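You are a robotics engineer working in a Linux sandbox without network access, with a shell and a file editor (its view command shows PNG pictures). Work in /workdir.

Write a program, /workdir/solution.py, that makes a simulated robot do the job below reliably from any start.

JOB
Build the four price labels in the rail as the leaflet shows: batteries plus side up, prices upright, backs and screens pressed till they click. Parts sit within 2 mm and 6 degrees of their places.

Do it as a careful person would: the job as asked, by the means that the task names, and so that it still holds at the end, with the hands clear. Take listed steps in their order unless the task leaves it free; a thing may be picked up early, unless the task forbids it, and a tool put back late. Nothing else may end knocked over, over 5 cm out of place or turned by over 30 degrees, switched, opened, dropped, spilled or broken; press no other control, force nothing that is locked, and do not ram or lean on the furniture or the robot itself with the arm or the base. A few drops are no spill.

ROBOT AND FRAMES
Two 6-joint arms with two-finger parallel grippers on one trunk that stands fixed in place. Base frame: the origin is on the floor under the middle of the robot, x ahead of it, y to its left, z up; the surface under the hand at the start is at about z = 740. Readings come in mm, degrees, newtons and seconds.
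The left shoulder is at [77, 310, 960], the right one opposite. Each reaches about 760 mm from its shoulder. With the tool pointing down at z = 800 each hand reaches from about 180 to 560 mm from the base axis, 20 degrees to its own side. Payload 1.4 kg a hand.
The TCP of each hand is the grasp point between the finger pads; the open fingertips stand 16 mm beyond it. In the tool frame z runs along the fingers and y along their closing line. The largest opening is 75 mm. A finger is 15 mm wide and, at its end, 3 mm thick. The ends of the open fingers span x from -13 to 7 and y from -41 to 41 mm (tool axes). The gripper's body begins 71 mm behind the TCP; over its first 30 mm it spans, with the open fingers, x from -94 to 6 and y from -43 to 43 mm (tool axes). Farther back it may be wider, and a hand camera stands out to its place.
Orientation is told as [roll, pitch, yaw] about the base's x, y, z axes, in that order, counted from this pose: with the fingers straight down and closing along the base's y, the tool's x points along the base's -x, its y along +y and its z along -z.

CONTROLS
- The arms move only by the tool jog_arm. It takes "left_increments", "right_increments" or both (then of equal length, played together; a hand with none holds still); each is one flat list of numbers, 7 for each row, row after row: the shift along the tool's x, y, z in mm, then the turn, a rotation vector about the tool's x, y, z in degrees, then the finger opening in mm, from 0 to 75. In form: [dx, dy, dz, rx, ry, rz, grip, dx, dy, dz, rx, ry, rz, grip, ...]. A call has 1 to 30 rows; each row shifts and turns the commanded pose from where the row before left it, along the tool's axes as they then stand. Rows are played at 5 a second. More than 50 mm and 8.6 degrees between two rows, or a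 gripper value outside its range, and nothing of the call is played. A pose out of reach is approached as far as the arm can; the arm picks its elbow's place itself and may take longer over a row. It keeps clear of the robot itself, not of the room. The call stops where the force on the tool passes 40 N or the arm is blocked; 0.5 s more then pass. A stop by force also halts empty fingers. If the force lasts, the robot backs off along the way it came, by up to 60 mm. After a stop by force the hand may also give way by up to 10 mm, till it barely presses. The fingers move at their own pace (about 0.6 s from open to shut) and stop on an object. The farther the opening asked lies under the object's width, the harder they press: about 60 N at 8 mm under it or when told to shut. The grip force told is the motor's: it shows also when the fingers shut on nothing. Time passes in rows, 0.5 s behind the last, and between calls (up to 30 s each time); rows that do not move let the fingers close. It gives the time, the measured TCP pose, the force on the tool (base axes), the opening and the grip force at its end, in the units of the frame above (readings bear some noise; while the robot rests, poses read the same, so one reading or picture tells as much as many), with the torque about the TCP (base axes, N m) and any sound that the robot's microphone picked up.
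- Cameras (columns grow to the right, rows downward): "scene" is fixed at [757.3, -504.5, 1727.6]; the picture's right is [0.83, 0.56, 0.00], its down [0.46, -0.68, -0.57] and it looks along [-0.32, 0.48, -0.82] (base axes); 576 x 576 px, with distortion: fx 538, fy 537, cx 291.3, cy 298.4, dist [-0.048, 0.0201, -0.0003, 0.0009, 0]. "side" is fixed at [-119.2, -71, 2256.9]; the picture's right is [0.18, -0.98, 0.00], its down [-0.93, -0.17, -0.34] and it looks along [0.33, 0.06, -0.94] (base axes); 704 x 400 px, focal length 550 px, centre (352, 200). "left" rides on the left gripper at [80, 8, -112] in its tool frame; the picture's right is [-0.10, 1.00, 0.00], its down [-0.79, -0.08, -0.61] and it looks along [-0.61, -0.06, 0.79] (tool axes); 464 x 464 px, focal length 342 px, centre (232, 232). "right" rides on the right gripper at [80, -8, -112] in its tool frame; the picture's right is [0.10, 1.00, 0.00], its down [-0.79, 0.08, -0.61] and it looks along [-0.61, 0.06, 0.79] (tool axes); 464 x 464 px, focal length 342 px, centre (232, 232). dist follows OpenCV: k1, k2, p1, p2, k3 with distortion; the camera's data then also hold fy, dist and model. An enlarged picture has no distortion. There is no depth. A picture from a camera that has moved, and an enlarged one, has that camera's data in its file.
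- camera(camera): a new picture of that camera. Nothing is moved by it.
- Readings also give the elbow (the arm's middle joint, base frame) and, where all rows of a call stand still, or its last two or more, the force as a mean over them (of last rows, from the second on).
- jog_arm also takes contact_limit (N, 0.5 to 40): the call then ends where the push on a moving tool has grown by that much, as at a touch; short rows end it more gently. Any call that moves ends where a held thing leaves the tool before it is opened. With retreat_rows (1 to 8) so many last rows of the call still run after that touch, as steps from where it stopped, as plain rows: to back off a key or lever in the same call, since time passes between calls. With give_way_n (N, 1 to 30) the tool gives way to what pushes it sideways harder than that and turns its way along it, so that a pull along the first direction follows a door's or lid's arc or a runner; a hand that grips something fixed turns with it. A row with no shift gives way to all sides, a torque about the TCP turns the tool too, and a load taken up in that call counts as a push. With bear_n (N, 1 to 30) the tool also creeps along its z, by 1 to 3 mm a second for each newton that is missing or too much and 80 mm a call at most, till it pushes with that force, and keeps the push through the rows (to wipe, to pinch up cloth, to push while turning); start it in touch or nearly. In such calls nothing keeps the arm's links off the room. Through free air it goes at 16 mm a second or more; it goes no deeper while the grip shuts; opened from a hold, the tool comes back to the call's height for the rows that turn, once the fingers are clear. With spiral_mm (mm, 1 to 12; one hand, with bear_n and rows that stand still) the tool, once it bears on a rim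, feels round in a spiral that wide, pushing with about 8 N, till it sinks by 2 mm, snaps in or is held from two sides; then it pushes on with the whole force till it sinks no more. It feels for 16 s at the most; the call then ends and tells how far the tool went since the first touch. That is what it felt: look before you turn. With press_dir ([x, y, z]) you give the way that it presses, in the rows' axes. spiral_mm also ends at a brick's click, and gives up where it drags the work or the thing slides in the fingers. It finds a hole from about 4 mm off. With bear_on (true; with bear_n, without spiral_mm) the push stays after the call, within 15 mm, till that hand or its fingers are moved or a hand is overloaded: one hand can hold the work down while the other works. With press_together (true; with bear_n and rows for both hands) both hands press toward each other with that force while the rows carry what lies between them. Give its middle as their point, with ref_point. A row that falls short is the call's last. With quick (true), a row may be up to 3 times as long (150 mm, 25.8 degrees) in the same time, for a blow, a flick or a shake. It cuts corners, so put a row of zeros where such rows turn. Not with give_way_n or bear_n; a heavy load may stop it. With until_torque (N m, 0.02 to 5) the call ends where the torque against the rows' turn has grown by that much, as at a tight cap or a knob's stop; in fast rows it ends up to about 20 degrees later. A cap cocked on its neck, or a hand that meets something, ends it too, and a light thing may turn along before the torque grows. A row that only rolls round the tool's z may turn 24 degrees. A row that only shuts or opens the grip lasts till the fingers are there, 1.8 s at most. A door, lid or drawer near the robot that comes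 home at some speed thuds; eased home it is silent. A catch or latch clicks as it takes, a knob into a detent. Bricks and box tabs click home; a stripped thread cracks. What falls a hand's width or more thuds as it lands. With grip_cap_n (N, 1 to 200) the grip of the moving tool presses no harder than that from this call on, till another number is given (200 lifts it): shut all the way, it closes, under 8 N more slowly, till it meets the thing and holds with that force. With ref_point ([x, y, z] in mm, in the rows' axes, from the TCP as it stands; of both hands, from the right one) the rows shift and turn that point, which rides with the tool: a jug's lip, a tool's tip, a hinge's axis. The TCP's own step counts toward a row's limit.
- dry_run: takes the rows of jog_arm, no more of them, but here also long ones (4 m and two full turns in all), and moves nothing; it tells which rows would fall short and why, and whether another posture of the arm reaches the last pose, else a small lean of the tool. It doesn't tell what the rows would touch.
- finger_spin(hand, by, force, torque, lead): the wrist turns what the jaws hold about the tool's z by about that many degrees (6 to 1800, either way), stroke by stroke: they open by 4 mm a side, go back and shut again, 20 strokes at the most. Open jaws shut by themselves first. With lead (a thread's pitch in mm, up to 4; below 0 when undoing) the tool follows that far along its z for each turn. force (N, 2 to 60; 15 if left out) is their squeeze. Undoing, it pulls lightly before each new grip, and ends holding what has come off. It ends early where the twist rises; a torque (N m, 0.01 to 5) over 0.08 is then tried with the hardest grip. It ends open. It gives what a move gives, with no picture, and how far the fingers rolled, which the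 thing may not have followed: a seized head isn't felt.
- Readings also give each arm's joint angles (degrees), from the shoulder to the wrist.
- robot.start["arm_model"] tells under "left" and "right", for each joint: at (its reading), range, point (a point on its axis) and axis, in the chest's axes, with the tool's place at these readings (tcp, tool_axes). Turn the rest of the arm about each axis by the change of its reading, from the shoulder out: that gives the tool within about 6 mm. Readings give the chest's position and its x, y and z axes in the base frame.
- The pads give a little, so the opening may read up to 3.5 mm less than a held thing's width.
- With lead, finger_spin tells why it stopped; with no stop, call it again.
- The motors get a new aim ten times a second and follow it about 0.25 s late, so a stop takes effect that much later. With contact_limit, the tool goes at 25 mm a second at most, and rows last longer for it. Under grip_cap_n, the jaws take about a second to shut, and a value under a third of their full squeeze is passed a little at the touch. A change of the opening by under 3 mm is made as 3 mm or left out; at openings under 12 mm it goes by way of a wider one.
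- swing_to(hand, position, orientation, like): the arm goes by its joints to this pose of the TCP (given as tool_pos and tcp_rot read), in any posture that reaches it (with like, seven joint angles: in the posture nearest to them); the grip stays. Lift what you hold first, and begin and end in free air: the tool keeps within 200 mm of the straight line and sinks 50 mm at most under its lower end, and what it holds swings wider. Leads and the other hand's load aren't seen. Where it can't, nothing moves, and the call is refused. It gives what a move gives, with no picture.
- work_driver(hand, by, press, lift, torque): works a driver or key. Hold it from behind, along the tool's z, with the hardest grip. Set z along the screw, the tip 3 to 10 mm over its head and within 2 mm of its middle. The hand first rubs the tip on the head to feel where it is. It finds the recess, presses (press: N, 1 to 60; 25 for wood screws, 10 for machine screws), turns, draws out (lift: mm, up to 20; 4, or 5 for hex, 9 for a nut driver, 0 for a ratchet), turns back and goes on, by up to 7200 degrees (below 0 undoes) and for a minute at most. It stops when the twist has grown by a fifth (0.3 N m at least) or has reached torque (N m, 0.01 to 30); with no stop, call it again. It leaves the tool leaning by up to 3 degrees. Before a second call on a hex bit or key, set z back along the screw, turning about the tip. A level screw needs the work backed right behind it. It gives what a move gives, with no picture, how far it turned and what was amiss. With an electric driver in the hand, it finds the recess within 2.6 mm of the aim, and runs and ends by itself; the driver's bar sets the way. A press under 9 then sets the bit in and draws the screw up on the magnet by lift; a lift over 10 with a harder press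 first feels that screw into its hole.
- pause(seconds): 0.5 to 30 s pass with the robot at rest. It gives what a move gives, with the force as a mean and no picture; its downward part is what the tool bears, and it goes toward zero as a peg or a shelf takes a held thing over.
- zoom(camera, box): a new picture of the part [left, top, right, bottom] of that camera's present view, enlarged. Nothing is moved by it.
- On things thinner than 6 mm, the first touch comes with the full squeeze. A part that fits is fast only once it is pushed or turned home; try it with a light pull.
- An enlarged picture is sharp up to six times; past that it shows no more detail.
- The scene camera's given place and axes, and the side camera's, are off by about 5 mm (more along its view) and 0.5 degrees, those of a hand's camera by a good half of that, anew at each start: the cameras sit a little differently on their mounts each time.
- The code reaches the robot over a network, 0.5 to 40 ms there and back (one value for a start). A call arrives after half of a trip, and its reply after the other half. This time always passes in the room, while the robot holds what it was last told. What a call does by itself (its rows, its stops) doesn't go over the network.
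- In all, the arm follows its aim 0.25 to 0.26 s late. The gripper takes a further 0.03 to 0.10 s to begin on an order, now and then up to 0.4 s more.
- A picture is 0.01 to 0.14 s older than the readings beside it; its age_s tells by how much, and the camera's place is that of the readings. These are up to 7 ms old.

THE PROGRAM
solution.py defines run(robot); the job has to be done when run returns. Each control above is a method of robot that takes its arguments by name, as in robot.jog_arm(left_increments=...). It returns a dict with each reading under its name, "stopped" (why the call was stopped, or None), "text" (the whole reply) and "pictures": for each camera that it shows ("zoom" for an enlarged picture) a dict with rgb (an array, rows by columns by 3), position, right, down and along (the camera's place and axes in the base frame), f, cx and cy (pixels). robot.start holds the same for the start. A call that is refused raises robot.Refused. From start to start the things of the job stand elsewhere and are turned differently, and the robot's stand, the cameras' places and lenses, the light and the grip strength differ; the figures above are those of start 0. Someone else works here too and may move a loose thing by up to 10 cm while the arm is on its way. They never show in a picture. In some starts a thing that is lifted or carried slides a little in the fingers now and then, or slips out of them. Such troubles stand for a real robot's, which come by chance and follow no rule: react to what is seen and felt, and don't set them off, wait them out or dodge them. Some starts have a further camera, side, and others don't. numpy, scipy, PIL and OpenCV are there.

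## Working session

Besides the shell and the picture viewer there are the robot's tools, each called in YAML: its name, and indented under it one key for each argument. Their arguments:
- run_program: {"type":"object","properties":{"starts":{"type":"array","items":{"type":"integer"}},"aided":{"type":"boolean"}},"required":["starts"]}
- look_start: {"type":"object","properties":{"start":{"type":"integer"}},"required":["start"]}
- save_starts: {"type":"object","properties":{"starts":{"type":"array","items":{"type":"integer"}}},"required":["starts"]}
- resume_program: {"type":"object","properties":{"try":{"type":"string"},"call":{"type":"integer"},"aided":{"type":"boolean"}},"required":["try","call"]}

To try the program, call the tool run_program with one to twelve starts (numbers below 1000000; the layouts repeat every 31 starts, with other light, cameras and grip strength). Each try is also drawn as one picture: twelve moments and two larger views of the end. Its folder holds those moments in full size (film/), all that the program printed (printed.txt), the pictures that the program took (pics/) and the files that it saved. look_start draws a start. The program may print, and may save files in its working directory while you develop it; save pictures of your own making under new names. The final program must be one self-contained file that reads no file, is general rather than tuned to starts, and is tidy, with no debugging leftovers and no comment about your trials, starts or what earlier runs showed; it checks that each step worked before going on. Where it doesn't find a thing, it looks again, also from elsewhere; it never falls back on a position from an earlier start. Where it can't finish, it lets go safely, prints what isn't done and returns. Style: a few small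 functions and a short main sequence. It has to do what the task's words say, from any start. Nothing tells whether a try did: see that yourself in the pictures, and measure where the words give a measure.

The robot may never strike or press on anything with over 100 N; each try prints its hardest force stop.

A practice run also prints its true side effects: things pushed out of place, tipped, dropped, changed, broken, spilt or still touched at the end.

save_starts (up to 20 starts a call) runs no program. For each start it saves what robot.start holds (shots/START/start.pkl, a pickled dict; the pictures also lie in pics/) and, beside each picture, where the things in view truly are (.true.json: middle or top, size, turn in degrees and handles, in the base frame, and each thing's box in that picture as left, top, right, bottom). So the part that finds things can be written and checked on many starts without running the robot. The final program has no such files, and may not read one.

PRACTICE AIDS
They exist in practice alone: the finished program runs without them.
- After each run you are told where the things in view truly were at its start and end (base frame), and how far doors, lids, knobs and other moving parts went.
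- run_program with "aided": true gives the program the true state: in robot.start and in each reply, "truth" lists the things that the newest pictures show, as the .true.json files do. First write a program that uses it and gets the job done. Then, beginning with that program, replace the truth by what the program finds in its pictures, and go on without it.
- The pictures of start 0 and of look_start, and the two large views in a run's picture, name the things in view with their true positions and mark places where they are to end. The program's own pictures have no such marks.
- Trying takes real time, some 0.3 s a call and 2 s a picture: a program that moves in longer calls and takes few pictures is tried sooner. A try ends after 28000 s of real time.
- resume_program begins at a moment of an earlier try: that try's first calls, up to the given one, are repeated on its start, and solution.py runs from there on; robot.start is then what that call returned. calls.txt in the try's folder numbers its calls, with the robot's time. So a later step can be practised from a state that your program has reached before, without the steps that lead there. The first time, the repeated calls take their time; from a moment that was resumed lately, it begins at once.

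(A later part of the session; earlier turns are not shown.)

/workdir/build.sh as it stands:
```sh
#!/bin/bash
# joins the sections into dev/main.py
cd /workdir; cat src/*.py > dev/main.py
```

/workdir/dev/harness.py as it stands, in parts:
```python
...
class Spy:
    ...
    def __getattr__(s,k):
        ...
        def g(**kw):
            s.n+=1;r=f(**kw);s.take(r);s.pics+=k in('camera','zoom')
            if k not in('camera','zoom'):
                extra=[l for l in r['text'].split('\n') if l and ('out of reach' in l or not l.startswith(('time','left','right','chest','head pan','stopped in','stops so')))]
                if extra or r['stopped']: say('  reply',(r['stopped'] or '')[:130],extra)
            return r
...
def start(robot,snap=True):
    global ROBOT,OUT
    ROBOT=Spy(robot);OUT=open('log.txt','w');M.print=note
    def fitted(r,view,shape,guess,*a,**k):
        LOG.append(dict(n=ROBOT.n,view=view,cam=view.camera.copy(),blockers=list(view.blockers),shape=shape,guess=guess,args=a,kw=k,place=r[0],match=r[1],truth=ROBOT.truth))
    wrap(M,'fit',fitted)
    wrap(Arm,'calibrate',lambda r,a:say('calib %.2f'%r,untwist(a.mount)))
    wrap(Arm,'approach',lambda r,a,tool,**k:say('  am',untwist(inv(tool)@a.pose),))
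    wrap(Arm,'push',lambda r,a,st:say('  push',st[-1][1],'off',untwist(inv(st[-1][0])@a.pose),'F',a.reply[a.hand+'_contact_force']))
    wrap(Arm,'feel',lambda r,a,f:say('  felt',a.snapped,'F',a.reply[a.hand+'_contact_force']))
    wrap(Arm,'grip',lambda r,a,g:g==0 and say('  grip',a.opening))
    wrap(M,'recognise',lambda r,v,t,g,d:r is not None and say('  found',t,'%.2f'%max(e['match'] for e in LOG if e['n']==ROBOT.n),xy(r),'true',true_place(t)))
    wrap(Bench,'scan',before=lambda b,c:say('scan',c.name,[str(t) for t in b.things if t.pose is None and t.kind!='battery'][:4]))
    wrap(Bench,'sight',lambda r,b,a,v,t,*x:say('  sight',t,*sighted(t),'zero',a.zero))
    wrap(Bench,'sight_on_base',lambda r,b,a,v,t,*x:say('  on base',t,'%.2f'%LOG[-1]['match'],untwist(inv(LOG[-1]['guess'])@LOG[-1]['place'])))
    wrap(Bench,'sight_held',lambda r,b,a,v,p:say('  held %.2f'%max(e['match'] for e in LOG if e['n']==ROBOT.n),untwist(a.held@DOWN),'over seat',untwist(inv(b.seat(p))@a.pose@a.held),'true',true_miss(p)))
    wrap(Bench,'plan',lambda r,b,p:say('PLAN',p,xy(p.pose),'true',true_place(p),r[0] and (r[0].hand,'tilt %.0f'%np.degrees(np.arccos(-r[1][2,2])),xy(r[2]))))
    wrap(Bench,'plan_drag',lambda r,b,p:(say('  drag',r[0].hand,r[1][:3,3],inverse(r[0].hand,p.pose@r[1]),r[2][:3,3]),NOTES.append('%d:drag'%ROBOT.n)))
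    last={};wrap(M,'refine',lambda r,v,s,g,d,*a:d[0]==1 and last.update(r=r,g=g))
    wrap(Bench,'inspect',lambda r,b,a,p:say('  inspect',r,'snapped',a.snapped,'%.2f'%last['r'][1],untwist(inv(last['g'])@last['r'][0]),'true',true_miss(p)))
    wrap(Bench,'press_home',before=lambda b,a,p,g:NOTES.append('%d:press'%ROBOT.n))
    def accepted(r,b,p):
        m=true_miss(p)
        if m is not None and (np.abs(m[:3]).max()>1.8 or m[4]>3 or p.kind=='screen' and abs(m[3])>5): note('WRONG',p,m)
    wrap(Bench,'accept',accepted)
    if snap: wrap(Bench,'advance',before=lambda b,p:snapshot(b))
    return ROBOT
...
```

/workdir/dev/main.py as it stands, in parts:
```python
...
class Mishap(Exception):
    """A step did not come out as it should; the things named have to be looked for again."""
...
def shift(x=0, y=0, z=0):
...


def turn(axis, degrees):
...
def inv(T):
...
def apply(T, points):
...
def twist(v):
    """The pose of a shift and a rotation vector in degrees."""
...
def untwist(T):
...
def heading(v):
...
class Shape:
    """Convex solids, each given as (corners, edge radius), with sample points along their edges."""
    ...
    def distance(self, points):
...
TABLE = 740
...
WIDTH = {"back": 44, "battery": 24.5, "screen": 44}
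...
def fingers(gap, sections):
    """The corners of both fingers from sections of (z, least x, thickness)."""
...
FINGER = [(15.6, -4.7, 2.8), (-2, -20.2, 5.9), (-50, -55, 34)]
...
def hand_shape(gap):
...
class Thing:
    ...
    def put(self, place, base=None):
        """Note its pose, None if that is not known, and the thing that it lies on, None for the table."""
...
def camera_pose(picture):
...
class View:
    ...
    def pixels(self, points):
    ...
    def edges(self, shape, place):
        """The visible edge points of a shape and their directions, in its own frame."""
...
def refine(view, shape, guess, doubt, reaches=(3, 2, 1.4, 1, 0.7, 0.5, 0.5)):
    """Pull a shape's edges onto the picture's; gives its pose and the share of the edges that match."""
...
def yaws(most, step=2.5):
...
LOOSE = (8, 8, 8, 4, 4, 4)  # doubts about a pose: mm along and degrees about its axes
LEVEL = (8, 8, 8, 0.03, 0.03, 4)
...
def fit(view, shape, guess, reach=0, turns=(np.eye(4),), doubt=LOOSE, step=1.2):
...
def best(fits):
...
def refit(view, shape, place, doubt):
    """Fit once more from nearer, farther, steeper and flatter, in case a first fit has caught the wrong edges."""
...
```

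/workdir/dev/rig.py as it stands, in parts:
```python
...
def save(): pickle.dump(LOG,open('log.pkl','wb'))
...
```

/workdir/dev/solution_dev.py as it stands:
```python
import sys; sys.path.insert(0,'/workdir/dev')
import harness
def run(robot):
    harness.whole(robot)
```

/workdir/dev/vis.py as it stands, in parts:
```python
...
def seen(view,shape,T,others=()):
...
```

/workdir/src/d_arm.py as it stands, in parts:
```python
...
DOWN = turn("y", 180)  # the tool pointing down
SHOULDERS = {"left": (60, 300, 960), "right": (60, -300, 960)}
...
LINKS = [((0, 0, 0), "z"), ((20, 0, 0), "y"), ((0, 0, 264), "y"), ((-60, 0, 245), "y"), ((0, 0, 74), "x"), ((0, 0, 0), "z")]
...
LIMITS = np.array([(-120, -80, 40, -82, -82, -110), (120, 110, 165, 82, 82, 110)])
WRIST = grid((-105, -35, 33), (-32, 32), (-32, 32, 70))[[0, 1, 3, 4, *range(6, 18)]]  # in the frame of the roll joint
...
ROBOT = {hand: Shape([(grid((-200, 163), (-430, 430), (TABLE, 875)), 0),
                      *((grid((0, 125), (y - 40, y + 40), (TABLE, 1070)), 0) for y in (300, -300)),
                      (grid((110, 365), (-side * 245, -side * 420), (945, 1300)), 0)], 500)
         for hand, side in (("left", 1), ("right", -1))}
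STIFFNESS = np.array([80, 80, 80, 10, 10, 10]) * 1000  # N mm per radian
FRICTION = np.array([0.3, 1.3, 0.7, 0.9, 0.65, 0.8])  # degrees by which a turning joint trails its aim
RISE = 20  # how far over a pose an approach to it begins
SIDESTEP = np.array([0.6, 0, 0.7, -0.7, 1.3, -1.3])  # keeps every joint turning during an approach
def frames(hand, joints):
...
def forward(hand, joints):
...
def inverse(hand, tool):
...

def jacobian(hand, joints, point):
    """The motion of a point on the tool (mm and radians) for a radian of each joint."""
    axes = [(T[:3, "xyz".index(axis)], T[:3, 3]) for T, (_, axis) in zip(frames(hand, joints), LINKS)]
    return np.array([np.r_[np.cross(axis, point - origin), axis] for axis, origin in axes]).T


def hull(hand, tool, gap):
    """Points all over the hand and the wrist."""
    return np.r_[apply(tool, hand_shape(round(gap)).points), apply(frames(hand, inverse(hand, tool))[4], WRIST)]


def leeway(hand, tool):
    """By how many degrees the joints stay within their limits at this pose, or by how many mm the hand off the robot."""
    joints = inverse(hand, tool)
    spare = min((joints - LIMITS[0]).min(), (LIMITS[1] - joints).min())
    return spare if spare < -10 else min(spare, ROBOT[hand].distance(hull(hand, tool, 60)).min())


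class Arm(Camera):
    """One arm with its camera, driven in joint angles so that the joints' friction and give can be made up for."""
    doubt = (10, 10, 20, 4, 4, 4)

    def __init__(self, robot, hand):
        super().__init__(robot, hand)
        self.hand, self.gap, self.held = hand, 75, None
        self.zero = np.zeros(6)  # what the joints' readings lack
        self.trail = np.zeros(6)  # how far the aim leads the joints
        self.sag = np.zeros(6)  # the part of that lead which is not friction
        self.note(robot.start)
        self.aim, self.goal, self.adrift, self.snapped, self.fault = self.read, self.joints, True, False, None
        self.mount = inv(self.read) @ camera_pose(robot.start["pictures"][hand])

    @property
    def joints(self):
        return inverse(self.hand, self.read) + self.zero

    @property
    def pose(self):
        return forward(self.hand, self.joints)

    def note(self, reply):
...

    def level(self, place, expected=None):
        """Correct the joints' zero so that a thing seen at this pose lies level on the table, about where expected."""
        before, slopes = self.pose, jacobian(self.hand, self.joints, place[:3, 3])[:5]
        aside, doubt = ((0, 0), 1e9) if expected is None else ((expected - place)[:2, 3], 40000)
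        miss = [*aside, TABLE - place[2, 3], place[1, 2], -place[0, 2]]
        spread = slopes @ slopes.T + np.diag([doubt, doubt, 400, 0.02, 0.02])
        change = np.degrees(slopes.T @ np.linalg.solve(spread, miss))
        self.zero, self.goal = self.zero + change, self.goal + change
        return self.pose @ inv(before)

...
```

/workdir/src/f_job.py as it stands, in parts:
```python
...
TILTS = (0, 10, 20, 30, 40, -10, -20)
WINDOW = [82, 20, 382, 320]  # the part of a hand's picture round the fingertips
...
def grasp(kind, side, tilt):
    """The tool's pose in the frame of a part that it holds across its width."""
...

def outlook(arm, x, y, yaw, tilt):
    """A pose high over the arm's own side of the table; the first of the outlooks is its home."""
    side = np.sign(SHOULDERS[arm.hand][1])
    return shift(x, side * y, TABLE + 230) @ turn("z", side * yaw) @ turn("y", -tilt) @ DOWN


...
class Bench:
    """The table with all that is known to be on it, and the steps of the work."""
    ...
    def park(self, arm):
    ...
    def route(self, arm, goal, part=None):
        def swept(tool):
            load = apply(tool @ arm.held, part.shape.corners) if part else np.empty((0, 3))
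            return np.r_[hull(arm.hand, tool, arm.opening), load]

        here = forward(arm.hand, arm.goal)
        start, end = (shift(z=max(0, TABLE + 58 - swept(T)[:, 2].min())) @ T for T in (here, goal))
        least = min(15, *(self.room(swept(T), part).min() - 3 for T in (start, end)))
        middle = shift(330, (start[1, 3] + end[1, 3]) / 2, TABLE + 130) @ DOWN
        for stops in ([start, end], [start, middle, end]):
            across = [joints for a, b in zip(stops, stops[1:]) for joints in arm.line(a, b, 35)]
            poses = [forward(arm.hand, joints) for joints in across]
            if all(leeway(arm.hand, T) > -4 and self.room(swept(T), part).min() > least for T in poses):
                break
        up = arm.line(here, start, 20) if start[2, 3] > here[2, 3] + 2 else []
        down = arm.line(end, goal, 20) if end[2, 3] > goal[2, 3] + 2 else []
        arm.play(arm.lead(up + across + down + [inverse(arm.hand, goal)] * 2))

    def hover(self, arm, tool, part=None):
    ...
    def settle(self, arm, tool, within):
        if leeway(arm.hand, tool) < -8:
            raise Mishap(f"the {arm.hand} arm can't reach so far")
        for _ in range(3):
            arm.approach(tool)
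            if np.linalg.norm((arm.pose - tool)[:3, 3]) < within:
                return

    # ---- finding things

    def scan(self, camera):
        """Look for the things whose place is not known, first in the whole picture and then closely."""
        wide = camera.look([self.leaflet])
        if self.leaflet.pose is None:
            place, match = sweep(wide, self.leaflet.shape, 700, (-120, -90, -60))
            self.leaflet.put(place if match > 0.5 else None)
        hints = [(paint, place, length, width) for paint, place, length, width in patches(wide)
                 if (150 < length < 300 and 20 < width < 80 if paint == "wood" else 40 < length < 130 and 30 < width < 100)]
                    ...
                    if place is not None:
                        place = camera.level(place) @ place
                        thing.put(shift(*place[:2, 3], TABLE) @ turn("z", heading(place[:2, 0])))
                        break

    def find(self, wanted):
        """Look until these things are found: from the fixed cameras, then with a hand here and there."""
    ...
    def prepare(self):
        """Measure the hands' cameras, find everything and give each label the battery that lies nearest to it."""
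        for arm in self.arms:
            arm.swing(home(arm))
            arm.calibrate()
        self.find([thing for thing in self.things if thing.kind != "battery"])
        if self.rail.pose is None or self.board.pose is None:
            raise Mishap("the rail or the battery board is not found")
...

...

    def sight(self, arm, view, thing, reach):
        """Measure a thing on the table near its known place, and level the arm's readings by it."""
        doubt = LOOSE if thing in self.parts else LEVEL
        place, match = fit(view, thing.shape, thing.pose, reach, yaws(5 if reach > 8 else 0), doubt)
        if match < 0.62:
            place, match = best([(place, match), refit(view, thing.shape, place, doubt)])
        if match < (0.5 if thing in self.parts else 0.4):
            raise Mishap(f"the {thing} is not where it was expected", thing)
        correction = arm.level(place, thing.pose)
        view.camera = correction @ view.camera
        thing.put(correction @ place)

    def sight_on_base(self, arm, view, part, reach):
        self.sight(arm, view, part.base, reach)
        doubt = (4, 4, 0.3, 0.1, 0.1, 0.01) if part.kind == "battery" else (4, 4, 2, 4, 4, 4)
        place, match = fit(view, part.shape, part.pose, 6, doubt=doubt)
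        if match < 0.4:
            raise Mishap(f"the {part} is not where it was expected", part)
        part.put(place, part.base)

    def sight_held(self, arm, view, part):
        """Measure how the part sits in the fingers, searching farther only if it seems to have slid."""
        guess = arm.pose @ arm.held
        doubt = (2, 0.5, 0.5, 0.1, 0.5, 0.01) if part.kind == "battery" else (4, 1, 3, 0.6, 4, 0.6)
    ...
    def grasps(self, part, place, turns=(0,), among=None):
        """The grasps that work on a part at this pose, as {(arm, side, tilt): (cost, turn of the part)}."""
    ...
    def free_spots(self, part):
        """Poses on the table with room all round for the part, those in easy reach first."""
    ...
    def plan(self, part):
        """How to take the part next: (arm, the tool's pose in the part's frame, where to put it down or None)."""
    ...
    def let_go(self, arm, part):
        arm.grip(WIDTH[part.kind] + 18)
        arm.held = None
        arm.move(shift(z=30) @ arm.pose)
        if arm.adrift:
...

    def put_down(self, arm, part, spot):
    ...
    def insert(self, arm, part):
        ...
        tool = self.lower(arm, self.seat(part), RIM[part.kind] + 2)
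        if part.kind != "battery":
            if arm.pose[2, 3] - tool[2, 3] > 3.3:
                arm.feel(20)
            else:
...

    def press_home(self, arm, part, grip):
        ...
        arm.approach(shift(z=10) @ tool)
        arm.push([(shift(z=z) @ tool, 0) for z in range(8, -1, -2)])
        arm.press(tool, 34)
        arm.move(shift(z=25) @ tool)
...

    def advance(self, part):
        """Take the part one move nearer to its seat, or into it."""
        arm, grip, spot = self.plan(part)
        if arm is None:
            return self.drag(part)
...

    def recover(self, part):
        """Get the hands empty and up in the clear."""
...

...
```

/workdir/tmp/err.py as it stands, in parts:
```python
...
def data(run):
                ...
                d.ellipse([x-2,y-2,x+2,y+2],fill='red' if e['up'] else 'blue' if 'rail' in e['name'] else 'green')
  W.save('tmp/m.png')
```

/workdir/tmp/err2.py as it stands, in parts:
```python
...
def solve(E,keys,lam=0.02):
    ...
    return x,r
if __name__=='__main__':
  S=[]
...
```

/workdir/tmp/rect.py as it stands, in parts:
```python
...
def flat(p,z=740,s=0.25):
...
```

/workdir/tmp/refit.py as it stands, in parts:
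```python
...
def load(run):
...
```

```bash
cd /workdir; cat > tmp/cal.py <<'E'
import sys,pickle;sys.path[:0]=['dev','tmp']
from harness import *
from PIL import Image
def cal(gap,T,view):
    tips = Shape(fingers(gap, FINGER[:2]), 0.5)
    view.blockers = [(Shape(fingers(gap, [(-1.5, -20, 6), (-3, -20, 6)]), 50), T, 1)]
    F=[fit(view, tips, T @ shift(z=z), 12, doubt=(8, 8, 8, 0.4, 0.2, 0.4), step=0.8) for z in (-6, 0, 6)]
    return tips,*best(F)
if __name__=='__main__':
  ims=[]
  for i in (5,8,24,2):
    for k,(h,g,T,v) in enumerate(pickle.load(open(f'runs/029_start{i}/cal.pkl','rb'))):
        v.soft=cv2.GaussianBlur(np.sqrt(v.rgb.astype(np.float32)/255),(0,0),0.8)
        tips,P,m=cal(g,T,v);print(i,h[0],g,'%.2f'%m,(inv(P)@v.camera)[:3,3],end=' | ' if k%3<2 else '\n')
        if k>2 and i in(5,8):
            im=np.clip(v.rgb*1.8,0,255).astype(np.uint8)
            for u in v.pixels(apply(P,v.edges(tips,P)[0]))[::2]: im[int(u[1]+.5),int(u[0]+.5)]=(255,0,255)
            ims.append(im[90:330])
  Image.fromarray(np.vstack([np.hstack(ims[:3]),np.hstack(ims[3:])])).save('tmp/m.png')
E
python tmp/cal.py
```

```text
5 l 62.1 0.71 [  79.2    5.7 -112.2] | 5 l 42.1 0.72 [  79.3    5.6 -112.3] | 5 l 20.0 0.62 [  78.7    5.6 -111.2]
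5 r 62.1 0.46 [  79.1  -11.2 -108.3] | 5 r 42.1 0.54 [  79.1  -11.1 -108.4] | 5 r 20.0 0.53 [  85.9  -10.7 -120.1]
8 l 62.2 0.84 [  83.9    5.6 -112.2] | 8 l 42.2 0.89 [  84.     5.5 -112.4] | 8 l 20.0 0.77 [  83.6    5.6 -111.7]
8 r 62.2 0.57 [  82.1  -10.4 -109.2] | 8 r 42.2 0.59 [  82.2  -10.8 -109.4] | 8 r 20.0 0.57 [  84.2  -10.5 -112.6]
24 l 62.1 0.71 [  82.6    7.3 -115.5] | 24 l 42.0 0.68 [  82.4    7.3 -115. ] | 24 l 20.0 0.59 [  82.2    7.3 -114.7]
24 r 62.1 0.49 [  84.9   -7.1 -117.7] | 24 r 42.0 0.51 [  78.1   -3.9 -104.9] | 24 r 20.0 0.53 [  78.6   -4.  -106.1]
2 l 62.1 0.61 [  81.7   11.1 -112.3] | 2 l 42.0 0.54 [  81.5   11.1 -111.8] | 2 l 20.0 0.63 [  81.3   11.  -111.4]
2 r 62.1 0.78 [  77.    -7.4 -109.7] | 2 r 42.0 0.77 [  76.8   -7.3 -109.4] | 2 r 20.0 0.77 [  76.8   -7.6 -109.5]
```

View /workdir/tmp/m.png

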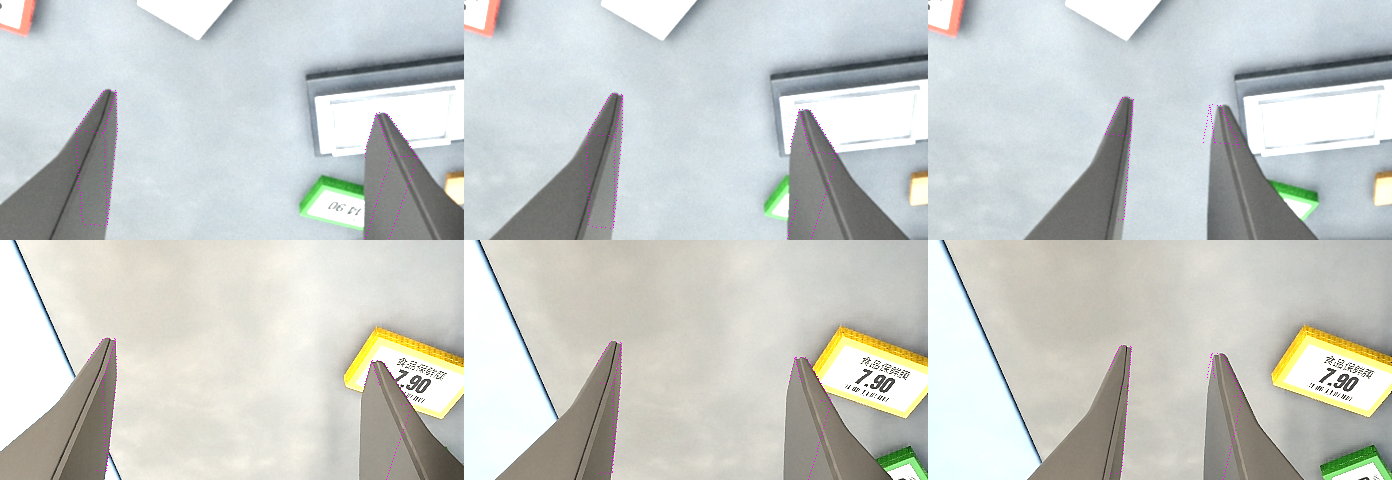

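```bash
cd /workdir; cat > tmp/cal2.py <<'E'
import sys,pickle;sys.path[:0]=['dev','tmp']
from harness import *
def cal(gap,T,view):
    tips = Shape(fingers(gap, FINGER[:2]), 0.5)
    view.blockers = [(Shape(fingers(gap, [(-1.5, -20, 6), (-3, -20, 6)]), 50), T, 1)]
    ray=apply(T,np.array([0,0,10.]))-view.camera[:3,3]
    F=[fit(view, tips, shift(*d*ray)@T, 10, doubt=(8, 8, 8, 0.4, 0.2, 0.4), step=0.8) for d in np.linspace(-.06,.06,7)]
    return tips,*best(F),F
for i in (5,8,24,2):
    for k,(h,g,T,v) in enumerate(pickle.load(open(f'runs/029_start{i}/cal.pkl','rb'))):
        v.soft=cv2.GaussianBlur(np.sqrt(v.rgb.astype(np.float32)/255),(0,0),0.8)
        t0=time.time();tips,P,m,F=cal(g,T,v);other=max([f[1] for f in F if np.linalg.norm((f[0]-P)[:3,3])>2.5]+[0])
        print(i,h[0],g,'%.2f/%.2f'%(m,other),(inv(P)@v.camera)[:3,3],end=' | ' if k%3<2 else '%.1fs\n'%(time.time()-t0))
E
python tmp/cal2.py
```

```text
5 l 62.1 0.71/0.00 [  79.2    5.7 -112.2] | 5 l 42.1 0.72/0.00 [  79.3    5.5 -112.3] | 5 l 20.0 0.62/0.00 [  78.7    5.6 -111.2]0.8s
5 r 62.1 0.47/0.46 [  83.8   -9.5 -116.5] | 5 r 42.1 0.54/0.00 [  79.1  -11.1 -108.4] | 5 r 20.0 0.50/0.00 [  78.5  -10.9 -107.2]0.9s
8 l 62.2 0.84/0.33 [  83.9    5.6 -112.2] | 8 l 42.2 0.90/0.00 [  84.     5.5 -112.4] | 8 l 20.0 0.77/0.00 [  83.6    5.6 -111.7]0.9s
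8 r 62.2 0.57/0.50 [  82.1  -10.4 -109.2] | 8 r 42.2 0.59/0.00 [  82.2  -10.8 -109.4] | 8 r 20.0 0.48/0.00 [  81.6  -10.5 -108.3]0.9s
24 l 62.1 0.71/0.00 [  82.6    7.3 -115.5] | 24 l 42.0 0.68/0.00 [  82.4    7.3 -115. ] | 24 l 20.0 0.59/0.00 [  82.2    7.3 -114.6]0.9s
24 r 62.1 0.49/0.49 [  84.9   -7.1 -117.7] | 24 r 42.0 0.53/0.51 [  88.9   -7.6 -125.1] | 24 r 20.0 0.54/0.52 [  78.2   -4.  -105.4]1.0s
2 l 62.1 0.61/0.50 [  81.7   11.1 -112.3] | 2 l 42.0 0.54/0.00 [  81.5   11.1 -111.8] | 2 l 20.0 0.63/0.00 [  81.3   11.  -111.4]1.0s
2 r 62.1 0.78/0.47 [  77.    -7.4 -109.7] | 2 r 42.0 0.77/0.00 [  76.8   -7.3 -109.4] | 2 r 20.0 0.78/0.00 [  76.8   -7.6 -109.4]0.9s
```

```bash
cd /workdir; python - <<'E'
p='src/d_arm.py';s=open(p).read()
a=s.index('def jacobian(')
s=s[:a]+'''def jacobian(hand, joints, point):
    """The motion of a point on the tool (mm and degrees) for a degree of each joint."""
    axes = [(T[:3, "xyz".index(axis)], T[:3, 3]) for T, (_, axis) in zip(frames(hand, joints), LINKS)]
    return np.array([np.r_[np.radians(np.cross(axis, point - origin)), axis] for axis, origin in axes]).T


def hull(hand, tool, gap):
    """Points all over the hand and the wrist."""
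    return np.r_[apply(tool, hand_shape(round(gap)).points), apply(frames(hand, inverse(hand, tool))[4], WRIST)]


def error_spread(hand):
    """The covariance of an arm's errors: the joints' offsets, and a shift that undoes them straight ahead of it."""
    ahead = shift(400, SHOULDERS[hand][1], 800) @ DOWN
    causes = np.diag([0.7, 0.7, 0.7, 4, 2, 4, 6, 6, 4])
    causes[6:, :6] = -jacobian(hand, inverse(hand, ahead), ahead[:3, 3])[:3] @ causes[:6, :6]
    return causes @ causes.T


class Arm(Camera):
    """One arm with its camera, driven in joint angles so that the joints' friction and give can be made up for."""
    doubt = (10, 10, 20, 4, 4, 4)

    def __init__(self, robot, hand):
        super().__init__(robot, hand)
        self.hand, self.gap, self.held = hand, 75, None
        self.error, self.sightings = np.zeros(9), []  # what the joints' and the tool's readings lack, and the evidence
        self.trail = np.zeros(6)  # how far the aim leads the joints
        self.sag = np.zeros(6)  # the part of that lead which is not friction
        self.note(robot.start)
        self.aim, self.goal, self.adrift, self.snapped, self.fault = self.read, self.joints, True, False, None
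        self.mount = inv(self.read) @ camera_pose(robot.start["pictures"][hand])

    def note(self, reply):
        self.reply, self.opening = reply, reply[self.hand + "_finger_gap"]
        axes = Rotation.from_euler("xyz", reply[self.hand + "_tcp_rot"], degrees=True).as_matrix()
        self.read = pose(axes, reply[self.hand + "_tool_pos"]) @ DOWN
        self.joints = inverse(self.hand, self.read)

    def tool_at(self, joints):
        return shift(*self.error[6:]) @ forward(self.hand, joints + self.error[:6])

    def joints_for(self, tool):
        return inverse(self.hand, shift(*-self.error[6:]) @ tool) - self.error[:6]

    @property
    def pose(self):
        return self.tool_at(self.joints)

    def leeway(self, tool):
        """By how many degrees the joints stay within their limits, or by how many mm the hand stays off the robot."""
        joints = self.joints_for(tool)
        spare = min((joints - LIMITS[0]).min(), (LIMITS[1] - joints).min())
        if spare < -10:
            return spare
        return min(spare, ROBOT[self.hand].distance(hull(self.hand, forward(self.hand, joints), 60)).min())

    def swing(self, tool):
        """Let the robot find its own way to a pose, after which the aim is known."""
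        joints = self.joints_for(tool)
        aim, sign = forward(self.hand, joints), np.sign(SHOULDERS[self.hand][1])
        like = [-sign * joints[0], joints[1], 0, joints[2], joints[3], 90 - sign * joints[4], -sign * joints[5]]
        angles = Rotation.from_matrix((aim @ DOWN)[:3, :3]).as_euler("xyz", degrees=True)
        self.note(self.robot.swing_to(hand=self.hand, position=aim[:3, 3].tolist(), orientation=angles.tolist(),
                                      like=[float(a) for a in like]))
        self.aim, self.goal, self.adrift = aim, joints, False

    def jog(self, rows, **options):
        self.note(self.robot.jog_arm(**{self.hand + "_increments": rows}, **options))
        for sound in re.findall(r"\\b(snap|pop)\\b", self.reply["text"].partition("heard:")[2]):
            self.snapped = sound == "snap"
        self.fault = self.reply["stopped"] or "out of reach" in self.reply["text"] and "fell short"
        if self.fault or options:
            self.aim, self.goal, self.adrift = self.read, self.joints, True

    def play(self, aims):
        """Send the joints' aims as rows."""
        rows = []
        for joints in aims:
            target = forward(self.hand, joints)
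            way = untwist(inv(self.aim) @ target)
            count = int(max(np.linalg.norm(way[:3]) / 48, np.linalg.norm(way[3:]) / 8.3)) + 1
            for left in range(count, 0, -1):
                step = untwist(inv(self.aim) @ target) / left
                self.aim = self.aim @ twist(step)
                rows += [*step.tolist(), float(self.gap)]
        for first in range(0, len(rows), 210):
            self.jog(rows[first:first + 210])
            if self.fault:
                raise Mishap(f"the {self.hand} arm {self.fault}")

    def lead(self, path):
        """The aims that make the joints follow a path against their friction."""
        aims = []
        for joints in path:
            way, self.goal = joints - self.goal, joints
            friction = FRICTION + [0, (joints[1] - 42) / 45, 0, 0, 0, 0]  # the shoulder's grows with its load
            self.trail = np.where(np.abs(way) > 0.05, np.sign(way) * friction + self.sag, self.trail)
            aims.append(joints + self.trail)
        return aims

    def line(self, start, end, step):
        """Joint angles along the TCP's straight way between two poses, eased in and out."""
        first, last = self.joints_for(start), self.joints_for(end)
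        way = (end - start)[:3, 3]
        count = int(max(np.linalg.norm(way) / step, np.abs(last - first).max() / 7)) + 2
        shares = np.cumsum([1] + [2] * (count - 2) + [1]) / (2 * count - 2)
        return [self.joints_for(pose(self.tool_at(first + share * (last - first))[:3, :3], start[:3, 3] + share * way))
                for share in shares]

    def move(self, tool, step=20, force=0):
        """Go straight to a pose, bearing down with so many newtons on the way."""
        self.play([aim + self.give(force) for aim in self.lead(self.line(self.tool_at(self.goal), tool, step))])

    def approach(self, tool):
        """Come down onto a pose, always the same way, so that what is missed once is made up for next time."""
        start, end = self.joints_for(shift(z=RISE) @ tool), self.joints_for(tool)
        start += SIDESTEP * (-1 if start[2] < end[2] else 1) ** np.array([0, 0, 1, 1, 0, 0])
        self.goal = self.joints
        self.play(self.lead(self.line(self.pose, self.tool_at(start), 20) + list(np.linspace(start, end, 6))))
        miss = 0.7 * (end - self.joints).clip(-1.5, 1.5)
        self.sag, self.trail = (self.sag + miss).clip(-1.5, 1.5), self.trail + miss

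    def give(self, force):
        """By how much the joints' aim has to lead them for a downward push of so many newtons."""
        return -force * jacobian(self.hand, self.joints, self.read[:3, 3])[2] / STIFFNESS

    def push(self, stages):
        """Go on through stages of (pose, downward force in N)."""
        self.play([self.joints_for(tool) + self.trail + self.give(force) for tool, force in stages])
        self.goal = self.joints_for(stages[-1][0])

    def press(self, tool, most):
        """Press ever harder at this pose until a snap is heard, then ease off."""
        for force in range(16, most + 1, 6):
            if not self.snapped:
                self.push([(tool, force - 3), (tool, force), (tool, force)])
        self.push([(tool, 8), (tool, 0)])

    def feel(self, force):
        """Press straight down, feeling round in a spiral for as long as the held part stands on a rim."""
        self.jog([0, 0, 0, 0, 0, 0, self.gap], bear_n=force, spiral_mm=4, press_dir=(-self.pose[2, :3]).tolist())
        if not self.fault:
            self.aim = forward(self.hand, self.joints + self.give(10))

    def grip(self, gap):
        self.gap = gap
        self.jog([0, 0, 0, 0, 0, 0, float(gap)] * 3)

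    def level(self, seen, expected, doubt):
        """Estimate the arm's errors anew, now that a thing has been seen at one pose and expected at another."""
        before = self.pose
        slopes = np.c_[jacobian(self.hand, self.joints + self.error[:6], seen[:3, 3] - self.error[6:]), np.eye(6, 3)]
        miss = np.r_[(expected - seen)[:3, 3], untwist(expected @ inv(seen))[3:]]
        self.sightings.append(np.c_[slopes, miss + slopes @ self.error] / np.array(doubt)[:, None])
        rows, misses = np.hsplit(np.vstack(self.sightings), [9])
        weight = fresh = np.repeat(0.1 + 0.7 ** np.arange(len(self.sightings))[::-1], 6)[:, None]
        for _ in range(8):
            error = np.linalg.solve(rows.T @ (weight * rows) + np.linalg.inv(error_spread(self.hand)),
                                    rows.T @ (weight * misses))
            weight = fresh / (1 + ((misses - rows @ error) / 2) ** 2)
        self.error = error[:, 0]
        return self.pose @ inv(before)

    def look(self, things=(), window=None):
        view = super().look(things, window)
        view.camera = self.pose @ self.mount
        view.blockers.append((Shape(hand_shape(round(self.opening)).solids[:5], 500), self.pose, 1.5))
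        return view

    def calibrate(self):
        """Find where the camera truly sits from the fingertips in its pictures, at three openings."""
        shots, ray = [], np.array([0, 0, 10]) - self.mount[:3, 3]
        for gap in (20, 42, 62):
            self.grip(gap)
            view = self.look(window=[100, 80, 364, 344])
            view.camera = self.mount
            view.blockers = [(Shape(fingers(self.opening, [(-1.5, -20, 6), (-3, -20, 6)]), 50), np.eye(4), 1)]
            shots.append((view, Shape(fingers(self.opening, FINGER[:2]), 0.5)))
        places = [fit(*shot, shift(*depth * ray), 10, doubt=(8, 8, 8, 0.4, 0.2, 0.4), step=0.8)[0]
                  for shot in shots for depth in (-0.06, -0.03, 0, 0.03, 0.06)]
        place, match = best((place, np.mean([refine(*shot, place, [0.01] * 6, [0.5])[1] for shot in shots]))
                            for place in places)
        if match > 0.3:
            self.mount = inv(place) @ self.mount
        return match


'''
s=s.replace("STIFFNESS = np.array([80, 80, 80, 10, 10, 10]) * 1000  # N mm per radian","STIFFNESS = np.array([24.4, 24.4, 24.4, 3.05, 3.05, 3.05])  # N mm of work for each degree, per degree of lead")
open(p,'w').write(s)
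print(80000*(3.14159265/180)**2)
E
cat > tmp/cal3.py <<'E'
import sys,pickle;sys.path[:0]=['dev','tmp']
from harness import *
import main
from err import data
for i in (5,8,24,2):
    class R: start=pickle.load(open(f'shots/{i}/start.pkl','rb'))
    C=pickle.load(open(f'runs/029_start{i}/cal.pkl','rb'))
    for h in('left','right'):
        a=Arm(R,h);V={round(c[1]):c for c in C if c[0]==h}
        def grip(g): a.opening=V[g][1];a.gap=g
        def look(window): v=V[a.gap][3];v.soft=cv2.GaussianBlur(np.sqrt(v.rgb.astype(np.float32)/255),(0,0),0.8);return v
        a.grip=grip;a.look=look;b0=main.best
        def spy(f):
            f=list(f)
            if len(f)==15: r=b0(f);print('other %.2f'%max([x[1] for x in f if np.linalg.norm((x[0]-r[0])[:3,3])>2.5]+[0]),end=' ')
            return b0(f)
        main.best=spy;m=a.calibrate();main.best=b0;print(i,h,'%.2f'%m,a.mount[:3,3])
for run in ['028_start8','028_start2','028_start5']:
    D=data(run)
    for h in('left','right'):
        a=Arm(R,h);out=[];post=[]
        for e in [e for e in D if e['hand']==h]:
            a.read=e['read'];a.joints=e['q'];seen=a.pose@e['rel'];ex=e['true']
            f=lambda seen:np.r_[(ex-seen)[:3,3],untwist(ex@inv(seen))[3:]]
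            out.append(f(seen));post.append(f(a.level(seen,ex,(4,4,1.5,.6,.6,1))@seen))
        out=np.abs(out);print(run,h,'first',out[0],'second',out[1],'then median',np.median(out[2:],0),'90%',np.percentile(out[2:],90,0),'post',np.percentile(np.abs(post),90,0))
E
./build.sh; python tmp/cal3.py
```

```text
24.369393527244508
other 0.00 5 left 0.68 [  79.3    5.5 -112.3]
other 0.33 5 right 0.50 [  79.2  -11.1 -108.4]
other 0.00 8 left 0.83 [  84.     5.5 -112.4]
other 0.31 8 right 0.59 [  82.2  -10.8 -109.5]
other 0.00 24 left 0.65 [  82.6    7.3 -115.5]
other 0.41 24 right 0.51 [  78.2   -4.  -105.4]
other 0.32 2 left 0.58 [  81.7   11.1 -112.3]
other 0.29 2 right 0.77 [  77.    -7.6 -109.9]
028_start8 left first [4.1 8.2 5.1 2.5 4.4 1.5] second [1.1 0.2 1.7 0.1 0.3 0.1] then median [0.7 1.  0.9 0.2 0.4 0.3] 90% [1.8 2.4 1.3 0.6 1.  0.6] post [1.3 1.4 1.  0.5 0.8 0.5]
028_start8 right first [ 2.3 18.7 21.3  4.3  2.5  0. ] second [3.3 1.  0.3 0.7 0.5 0.4] then median [1.2 1.4 0.9 0.4 0.3 0.2] 90% [4.  4.3 3.  0.8 0.9 0.6] post [2.7 2.1 1.7 0.6 0.5 0.5]
028_start2 left first [1.  4.5 1.6 0.5 1.8 1.9] second [0.4 0.3 0.7 0.1 0.1 0.1] then median [0.5 0.7 1.3 0.2 0.2 0.2] 90% [1.1 1.7 4.7 0.6 0.7 0.5] post [0.8 1.2 3.5 0.4 0.6 0.4]
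028_start2 right first [3.7 7.  2.3 1.2 0.8 1.7] second [2.4 1.  0.3 0.3 0.7 0.3] then median [1.1 1.4 1.5 0.3 0.3 0.3] 90% [2.8 3.5 5.6 0.9 0.8 0.8] post [2.2 2.6 4.4 0.7 0.6 0.7]
028_start5 left first [8.4 6.1 1.5 0.1 4.7 6.7] second [3.5 0.3 0.9 0.7 0.6 0.2] then median [0.9 0.7 2.4 0.2 0.4 0.2] 90% [2.4 2.1 3.8 0.6 1.3 0.5] post [1.4 1.5 2.3 0.4 1.1 0.4]
028_start5 right first [2.4 9.4 9.5 1.4 4.  0.8] second [2.7 8.6 2.3 3.  1.3 0.8] then median [2.6 4.7 2.  0.1 0.3 0.3] 90% [6.8 7.1 4.5 0.5 0.6 0.5] post [3.7 4.9 2.3 0.4 0.4 0.4]
```

```bash
cd /workdir; python - <<'E'
import re
p='src/f_job.py';s=open(p).read()
def rep(a,b,n=1):
    global s
    assert a in s,a
    s=s.replace(a,b)
s=re.sub(r"leeway\(arm\.hand, ","arm.leeway(",s)
rep("here = forward(arm.hand, arm.goal)","here = arm.tool_at(arm.goal)")
rep("poses = [forward(arm.hand, joints) for joints in across]","poses = [arm.tool_at(joints) for joints in across]")
rep("[inverse(arm.hand, goal)] * 2","[arm.joints_for(goal)] * 2")
rep('''                        place = camera.level(place) @ place
                        thing.put(shift(*place[:2, 3], TABLE) @ turn("z", heading(place[:2, 0])))
''','''                        thing.put(flat(place))
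''')
rep('''def outlook(''','''def flat(place):
    return shift(*place[:2, 3], TABLE) @ turn("z", heading(place[:2, 0]))


def outlook(''')
a=s.index('    def sight(self');b=s.index('    def sight_on_base')
s=s[:a]+'''    def sight(self, arm, view, thing, reach):
        """Measure a thing on the table near its known place, and level the arm's readings by it."""
        doubt, tilt = (LOOSE, 0.7) if thing in self.parts else (LEVEL, 20)
        place, match = fit(view, thing.shape, thing.pose, reach, yaws(10 * (reach > 20)), doubt)
        if match < 0.62 or not arm.sightings:
            place, match = best([(place, match), refit(view, thing.shape, place, doubt)])
        if match < (0.5 if thing in self.parts else 0.4):
            raise Mishap(f"the {thing} is not where it was expected", thing)
        correction = arm.level(place, flat(thing.pose), (4, 4, 1.5, tilt, tilt, 1))
        view.camera = correction @ view.camera
        thing.put(correction @ place)

    def take_bearings(self, arm):
        """Level an arm's readings for the first time, from well above the part that is handiest to it."""
        ways = [(cost, part, part.pose @ turn("z", turned) @ grasp(part.kind, side, tilt))
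                for part in self.parts if part.pose is not None and part.base is None
                for (_, side, tilt), (cost, turned) in self.grasps(part, part.pose, among=product([arm], (0, 180), TILTS)).items()]
        if ways:
            _, part, tool = min(ways, key=lambda way: way[0])
            self.hover(arm, shift(z=45) @ tool)
            self.sight(arm, arm.look(self.things, WINDOW), part, 35)

'''+s[b:]
rep('''        arm.grip(WIDTH[part.kind] + 18)
        arm.held = None
        arm.move(shift(z=30) @ arm.pose)''','''        for _ in range(3):
            arm.grip(WIDTH[part.kind] + 18)
            if arm.opening > WIDTH[part.kind] + 8:
                break
        arm.held = None
        arm.move(shift(z=30) @ arm.pose)''')
rep('''        if part.kind != "battery":
            if arm.pose[2, 3] - tool[2, 3] > 3.3:''','''        if part.kind != "battery":
            arm.push([(tool, 7), (tool, 10), (tool, 10)])
            if arm.pose[2, 3] - tool[2, 3] > 2.5 and not arm.snapped:''')
rep("for z in range(8, -1, -2)])\n        arm.press(tool, 34)","for z in range(8, -1, -2)] + [(tool, 5), (tool, 10)])\n        arm.press(tool, 34)")
rep('''        arm, grip, spot = self.plan(part)
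        if arm is None:''','''        for arm in self.arms:
            if not arm.sightings:
                self.take_bearings(arm)
        arm, grip, spot = self.plan(part)
        if arm is None:''')
a=s.index('    def recover(self')
s=s[:a]+'''    def recover(self, part, lost):
        """After a mishap get the hands empty and up in the clear, and forget the places of what was lost."""
        for _, arm in product(range(3), self.arms):
            try:
                if arm.held is not None and abs(arm.opening - WIDTH[part.kind] + 1) < 3.5:
                    if arm.adrift:
                        arm.swing(shift(z=20) @ arm.pose)
                    self.put_down(arm, part, max(self.free_spots(part), key=lambda spot: arm.leeway(spot @ inv(arm.held))))
                elif arm.adrift or arm.gap == 0:
                    self.let_go(arm, part)
            except Mishap as mishap:
                print(f"While recovering: {mishap}.")
        for thing in lost:
            thing.put(None)

    def install(self, part):
        for _ in range(10):
            try:
                self.find([self.rail, part.base or part])
                if part.pose is None or self.rail.pose is None:
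                    break
                self.advance(part)
            except Mishap as mishap:
                print(f"Trying again: {mishap}.")
                self.recover(part, mishap.lost)
            if part not in self.things:
                return
        raise Mishap(f"the {part} is " + ("not found" if part.pose is None else "not in its seat"))


def run(robot):
    bench = Bench(robot)
    try:
        bench.prepare()
        for part in bench.parts:
            bench.install(part)
    except Mishap as mishap:
        print(f"Stopping: {mishap}. Not built in:", ", ".join(str(part) for part in bench.parts if part in bench.things))
    for arm in bench.arms:
        bench.park(arm)
'''
open(p,'w').write(s)
p='src/cc_spot.py';s=open(p).read()
rep('''
    def level(self, place, expected=None):
        return np.eye(4)
''','')
open(p,'w').write(s)
p='src/d_arm.py';s=open(p).read()
rep('''        for sound in re.findall(r"\\b(snap|pop)\\b", self.reply["text"].partition("heard:")[2]):
            self.snapped = sound == "snap"
''','')
rep('''        self.joints = inverse(self.hand, self.read)
''','''        self.joints = inverse(self.hand, self.read)
        for sound in re.findall(r"\\b(snap|pop)\\b", reply.get("text", "").partition("heard:")[2]):
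            self.snapped = sound == "snap"
''')
rep('''        self.note(self.robot.swing_to(hand=self.hand, position=aim[:3, 3].tolist(), orientation=angles.tolist(),
                                      like=[float(a) for a in like]))
        self.aim, self.goal, self.adrift = aim, joints, False
''','''        try:
            self.note(self.robot.swing_to(hand=self.hand, position=aim[:3, 3].tolist(), orientation=angles.tolist(),
                                          like=[float(a) for a in like]))
        except self.robot.Refused:
            return self.move(tool)
        self.adrift = bool(self.reply["stopped"])
        self.aim, self.goal = (self.read, self.joints) if self.adrift else (aim, joints)
''')
open(p,'w').write(s)
p='dev/harness.py';s=open(p).read()
rep("'zero',a.zero","'err',a.error")
rep("inverse(r[0].hand,p.pose@r[1])","r[0].joints_for(p.pose@r[1])")
rep("extra=[l for l in r['text'].split('\\n') if l and ('out of reach' in l or not l.startswith(('time','left','right','chest','head pan','stopped in','stops so')))]","extra=[l for l in r['text'].split('\\n') if l and ('out of reach' in l or not l.startswith(('time','left','right','chest','head pan','stopped in','stops so')))];extra=[l for l in extra if 'stops so far' not in l]")
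rep("np.abs(m[:3]).max()>1.8","np.abs(m[:3]).max()>2.6")
open(p,'w').write(s)
E
./build.sh; cp dev/solution_dev.py solution.py; python tmp/plan3.py 0 8
```

```text
Traceback (most recent call last):
  File "/workdir/tmp/plan3.py", line 22, in <module>
    b=bench(0);print([round(leeway(a.hand,outlook(a,*o))) for a in b.arms[:1] for o in OUTLOOKS])
                            ^^^^^^
NameError: name 'leeway' is not defined
```

run_program:
  starts: [0,24,5,8]
  aided: true

```text
start 0: the program ran to its end; ended at 613 s after 302 calls; force stops 0; side effects: none; picture: runs/030_start0/film.png
truly, at the start (base frame, mm): label rail middle [418.0, 57.0, 751.0], turned 87.0 degrees; coin battery middle [527.0, 159.0, 759.0], turned -96.0 degrees; coin battery middle [520.0, 99.0, 759.0], turned -96.0 degrees; coin battery middle [514.0, 39.0, 759.0], turned -96.0 degrees; coin battery middle [508.0, -20.0, 759.0], turned -96.0 degrees; green label back middle [339.0, 515.0, 751.0], turned 3.0 degrees; green label screen middle [590.0, -199.0, 746.0], turned -173.0 degrees; white label back middle [596.0, 484.0, 751.0], turned -120.0 degrees; white label screen middle [331.0, -222.0, 746.0], turned 10.0 degrees; red label back middle [261.0, 327.0, 751.0], turned 90.0 degrees; red label screen middle [197.0, -284.0, 746.0], turned -62.0 degrees; yellow label back middle [498.0, 431.0, 751.0], turned 129.0 degrees; yellow label screen middle [450.0, -437.0, 746.0], turned 150.0 degrees; battery board middle [517.0, 69.0, 748.0], turned -96.0 degrees; leaflet middle [686.0, 74.0, 873.0], turned -91.0 degrees
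truly, at the end (base frame, mm): label rail middle [418.0, 57.0, 751.0], turned 87.0 degrees; coin battery middle [424.0, 201.0, 774.0], turned 102.0 degrees; coin battery middle [420.0, 109.0, 774.0], turned -66.0 degrees; coin battery middle [416.0, 11.0, 775.0], turned -48.0 degrees; coin battery middle [411.0, -92.0, 774.0], turned -155.0 degrees; green label back middle [411.0, -93.0, 767.0], turned -93.0 degrees; green label screen middle [411.0, -93.0, 777.0], turned 87.0 degrees; white label back middle [416.0, 11.0, 767.0], turned 87.0 degrees; white label screen middle [416.0, 11.0, 777.0], turned 87.0 degrees; red label back middle [420.0, 109.0, 767.0], turned -93.0 degrees; red label screen middle [420.0, 109.0, 777.0], turned 87.0 degrees; yellow label back middle [424.0, 201.0, 767.0], turned 87.0 degrees; yellow label screen middle [424.0, 201.0, 777.0], turned 87.0 degrees; battery board middle [516.0, 69.0, 748.0], turned -96.0 degrees; end cap middle [393.0, -657.0, 754.0], turned 0.0 degrees
232:drag; 264:press | 76 pictures, 673 s

start 24: the program ran to its end; ended at 650 s after 308 calls; force stops 0; side effects: none; picture: runs/030_start24/film.png
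truly, at the start (base frame, mm): label rail middle [451.0, -102.0, 751.0], turned 98.0 degrees; coin battery middle [559.0, -17.0, 759.0], turned -87.0 degrees; coin battery middle [562.0, -77.0, 759.0], turned -87.0 degrees; coin battery middle [565.0, -137.0, 759.0], turned -87.0 degrees; coin battery middle [568.0, -197.0, 759.0], turned -87.0 degrees; green label back middle [534.0, 376.0, 751.0], turned -164.0 degrees; green label screen middle [258.0, -234.0, 746.0], turned 67.0 degrees; white label back middle [665.0, 223.0, 751.0], turned 15.0 degrees; white label screen middle [758.0, -382.0, 746.0], turned -2.0 degrees; red label back middle [374.0, 205.0, 751.0], turned -43.0 degrees; red label screen middle [440.0, -395.0, 746.0], turned -164.0 degrees; yellow label back middle [544.0, 194.0, 751.0], turned -158.0 degrees; yellow label screen middle [501.0, -528.0, 746.0], turned 29.0 degrees; battery board middle [563.0, -107.0, 748.0], turned -87.0 degrees
truly, at the end (base frame, mm): label rail middle [451.0, -102.0, 751.0], turned 98.0 degrees; coin battery middle [431.0, 41.0, 774.0], turned -6.0 degrees; coin battery middle [445.0, -50.0, 774.0], turned -4.0 degrees; coin battery middle [457.0, -147.0, 774.0], turned 97.0 degrees; coin battery middle [471.0, -250.0, 774.0], turned 98.0 degrees; green label back middle [471.0, -250.0, 767.0], turned -83.0 degrees; green label screen middle [471.0, -250.0, 777.0], turned 97.0 degrees; white label back middle [457.0, -147.0, 767.0], turned -82.0 degrees; white label screen middle [457.0, -147.0, 777.0], turned 97.0 degrees; red label back middle [444.0, -50.0, 767.0], turned -83.0 degrees; red label screen middle [444.0, -50.0, 777.0], turned 97.0 degrees; yellow label back middle [432.0, 41.0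, 767.0], turned 97.0 degrees; yellow label screen middle [432.0, 41.0, 777.0], turned 97.0 degrees; battery board middle [563.0, -107.0, 748.0], turned -87.0 degrees
206:green screen can't be lined up with its seat.; 230:drag; 240:drag | 85 pictures, 742 s

start 5: the program ran to its end; ended at 662 s after 308 calls; force stops 0; side effects: none; picture: runs/030_start5/film.png
truly, at the start (base frame, mm): label rail middle [471.0, -108.0, 751.0], turned -90.0 degrees; coin battery middle [565.0, 12.0, 759.0], turned -87.0 degrees; coin battery middle [568.0, -48.0, 759.0], turned -87.0 degrees; coin battery middle [570.0, -108.0, 759.0], turned -87.0 degrees; coin battery middle [573.0, -168.0, 759.0], turned -87.0 degrees; green label back middle [558.0, 204.0, 751.0], turned 171.0 degrees; green label screen middle [578.0, -288.0, 746.0], turned -121.0 degrees; white label back middle [456.0, 298.0, 751.0], turned 72.0 degrees; white label screen middle [338.0, -355.0, 746.0], turned 134.0 degrees; red label back middle [328.0, -93.0, 751.0], turned -97.0 degrees; red label screen middle [329.0, -483.0, 746.0], turned -33.0 degrees; yellow label back middle [448.0, 181.0, 751.0], turned -145.0 degrees; yellow label screen middle [682.0, -490.0, 746.0], turned 100.0 degrees; battery board middle [569.0, -78.0, 748.0], turned -87.0 degrees
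truly, at the end (base frame, mm): label rail middle [471.0, -108.0, 751.0], turned -90.0 degrees; coin battery middle [471.0, 42.0, 774.0], turned -120.0 degrees; coin battery middle [471.0, -62.0, 774.0], turned -1.0 degrees; green label back middle [471.0, 42.0, 767.0], turned 89.0 degrees; green label screen middle [471.0, 42.0, 777.0], turned -91.0 degrees; white label back middle [471.0, -62.0, 767.0], turned -90.0 degrees; white label screen middle [471.0, -62.0, 777.0], turned -90.0 degrees; red label back middle [471.0, -160.0, 768.0], turned -90.0 degrees; red label screen middle [471.0, -160.0, 779.0], turned -90.0 degrees; yellow label back middle [471.0, -252.0, 767.0], turned 89.0 degrees; yellow label screen middle [471.0, -252.0, 777.0], turned -91.0 degrees
76:press; 275:drag | 84 pictures, 787 s

start 8: the program ran to its end; ended at 512 s after 268 calls; force stops 0; side effects: none; picture: runs/030_start8/film.png
truly, at the start (base frame, mm): label rail middle [469.0, 97.0, 751.0], turned -92.0 degrees; coin battery middle [569.0, 178.0, 759.0], turned -87.0 degrees; coin battery middle [572.0, 118.0, 759.0], turned -87.0 degrees; coin battery middle [575.0, 58.0, 759.0], turned -87.0 degrees; coin battery middle [579.0, -2.0, 759.0], turned -87.0 degrees; green label back middle [479.0, 392.0, 751.0], turned 34.0 degrees; green label screen middle [549.0, -215.0, 746.0], turned -156.0 degrees; white label back middle [724.0, 447.0, 751.0], turned 134.0 degrees; white label screen middle [257.0, -321.0, 746.0], turned -4.0 degrees; red label back middle [438.0, 504.0, 751.0], turned 106.0 degrees; red label screen middle [338.0, 39.0, 746.0], turned -70.0 degrees; yellow label back middle [370.0, 324.0, 751.0], turned 94.0 degrees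; yellow label screen middle [432.0, -238.0, 746.0], turned 59.0 degrees; battery board middle [574.0, 88.0, 748.0], turned -87.0 degrees; leaflet middle [736.0, 109.0, 873.0], turned -97.0 degrees
truly, at the end (base frame, mm): label rail middle [469.0, 97.0, 751.0], turned -92.0 degrees; coin battery middle [476.0, 247.0, 774.0], turned 132.0 degrees; coin battery middle [471.0, 143.0, 774.0], turned 63.0 degrees; coin battery middle [467.0, 46.0, 774.0], turned -153.0 degrees; coin battery middle [579.0, -2.0, 759.0], turned -87.0 degrees; green label back middle [476.0, 247.0, 767.0], turned -93.0 degrees; green label screen middle [549.0, -215.0, 746.0], turned -156.0 degrees; white label back middle [471.0, 143.0, 767.0], turned 87.0 degrees; white label screen middle [257.0, -321.0, 746.0], turned -4.0 degrees; red label back middle [467.0, 45.0, 767.0], turned -93.0 degrees; red label screen middle [338.0, 39.0, 746.0], turned -70.0 degrees; yellow label back middle [463.0, -47.0, 767.0], turned 87.0 degrees; yellow label screen middle [432.0, -238.0, 746.0], turned 59.0 degrees; end cap middle [443.0, -607.0, 754.0], turned 0.0 degrees
52:press; 60:drag; 225:left arm stopped in row 4 (left hand): held thing left tool; commanded; 267:Stopping: red battery is not found. Not built in: red battery, yellow  | 91 pictures, 578 s
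```

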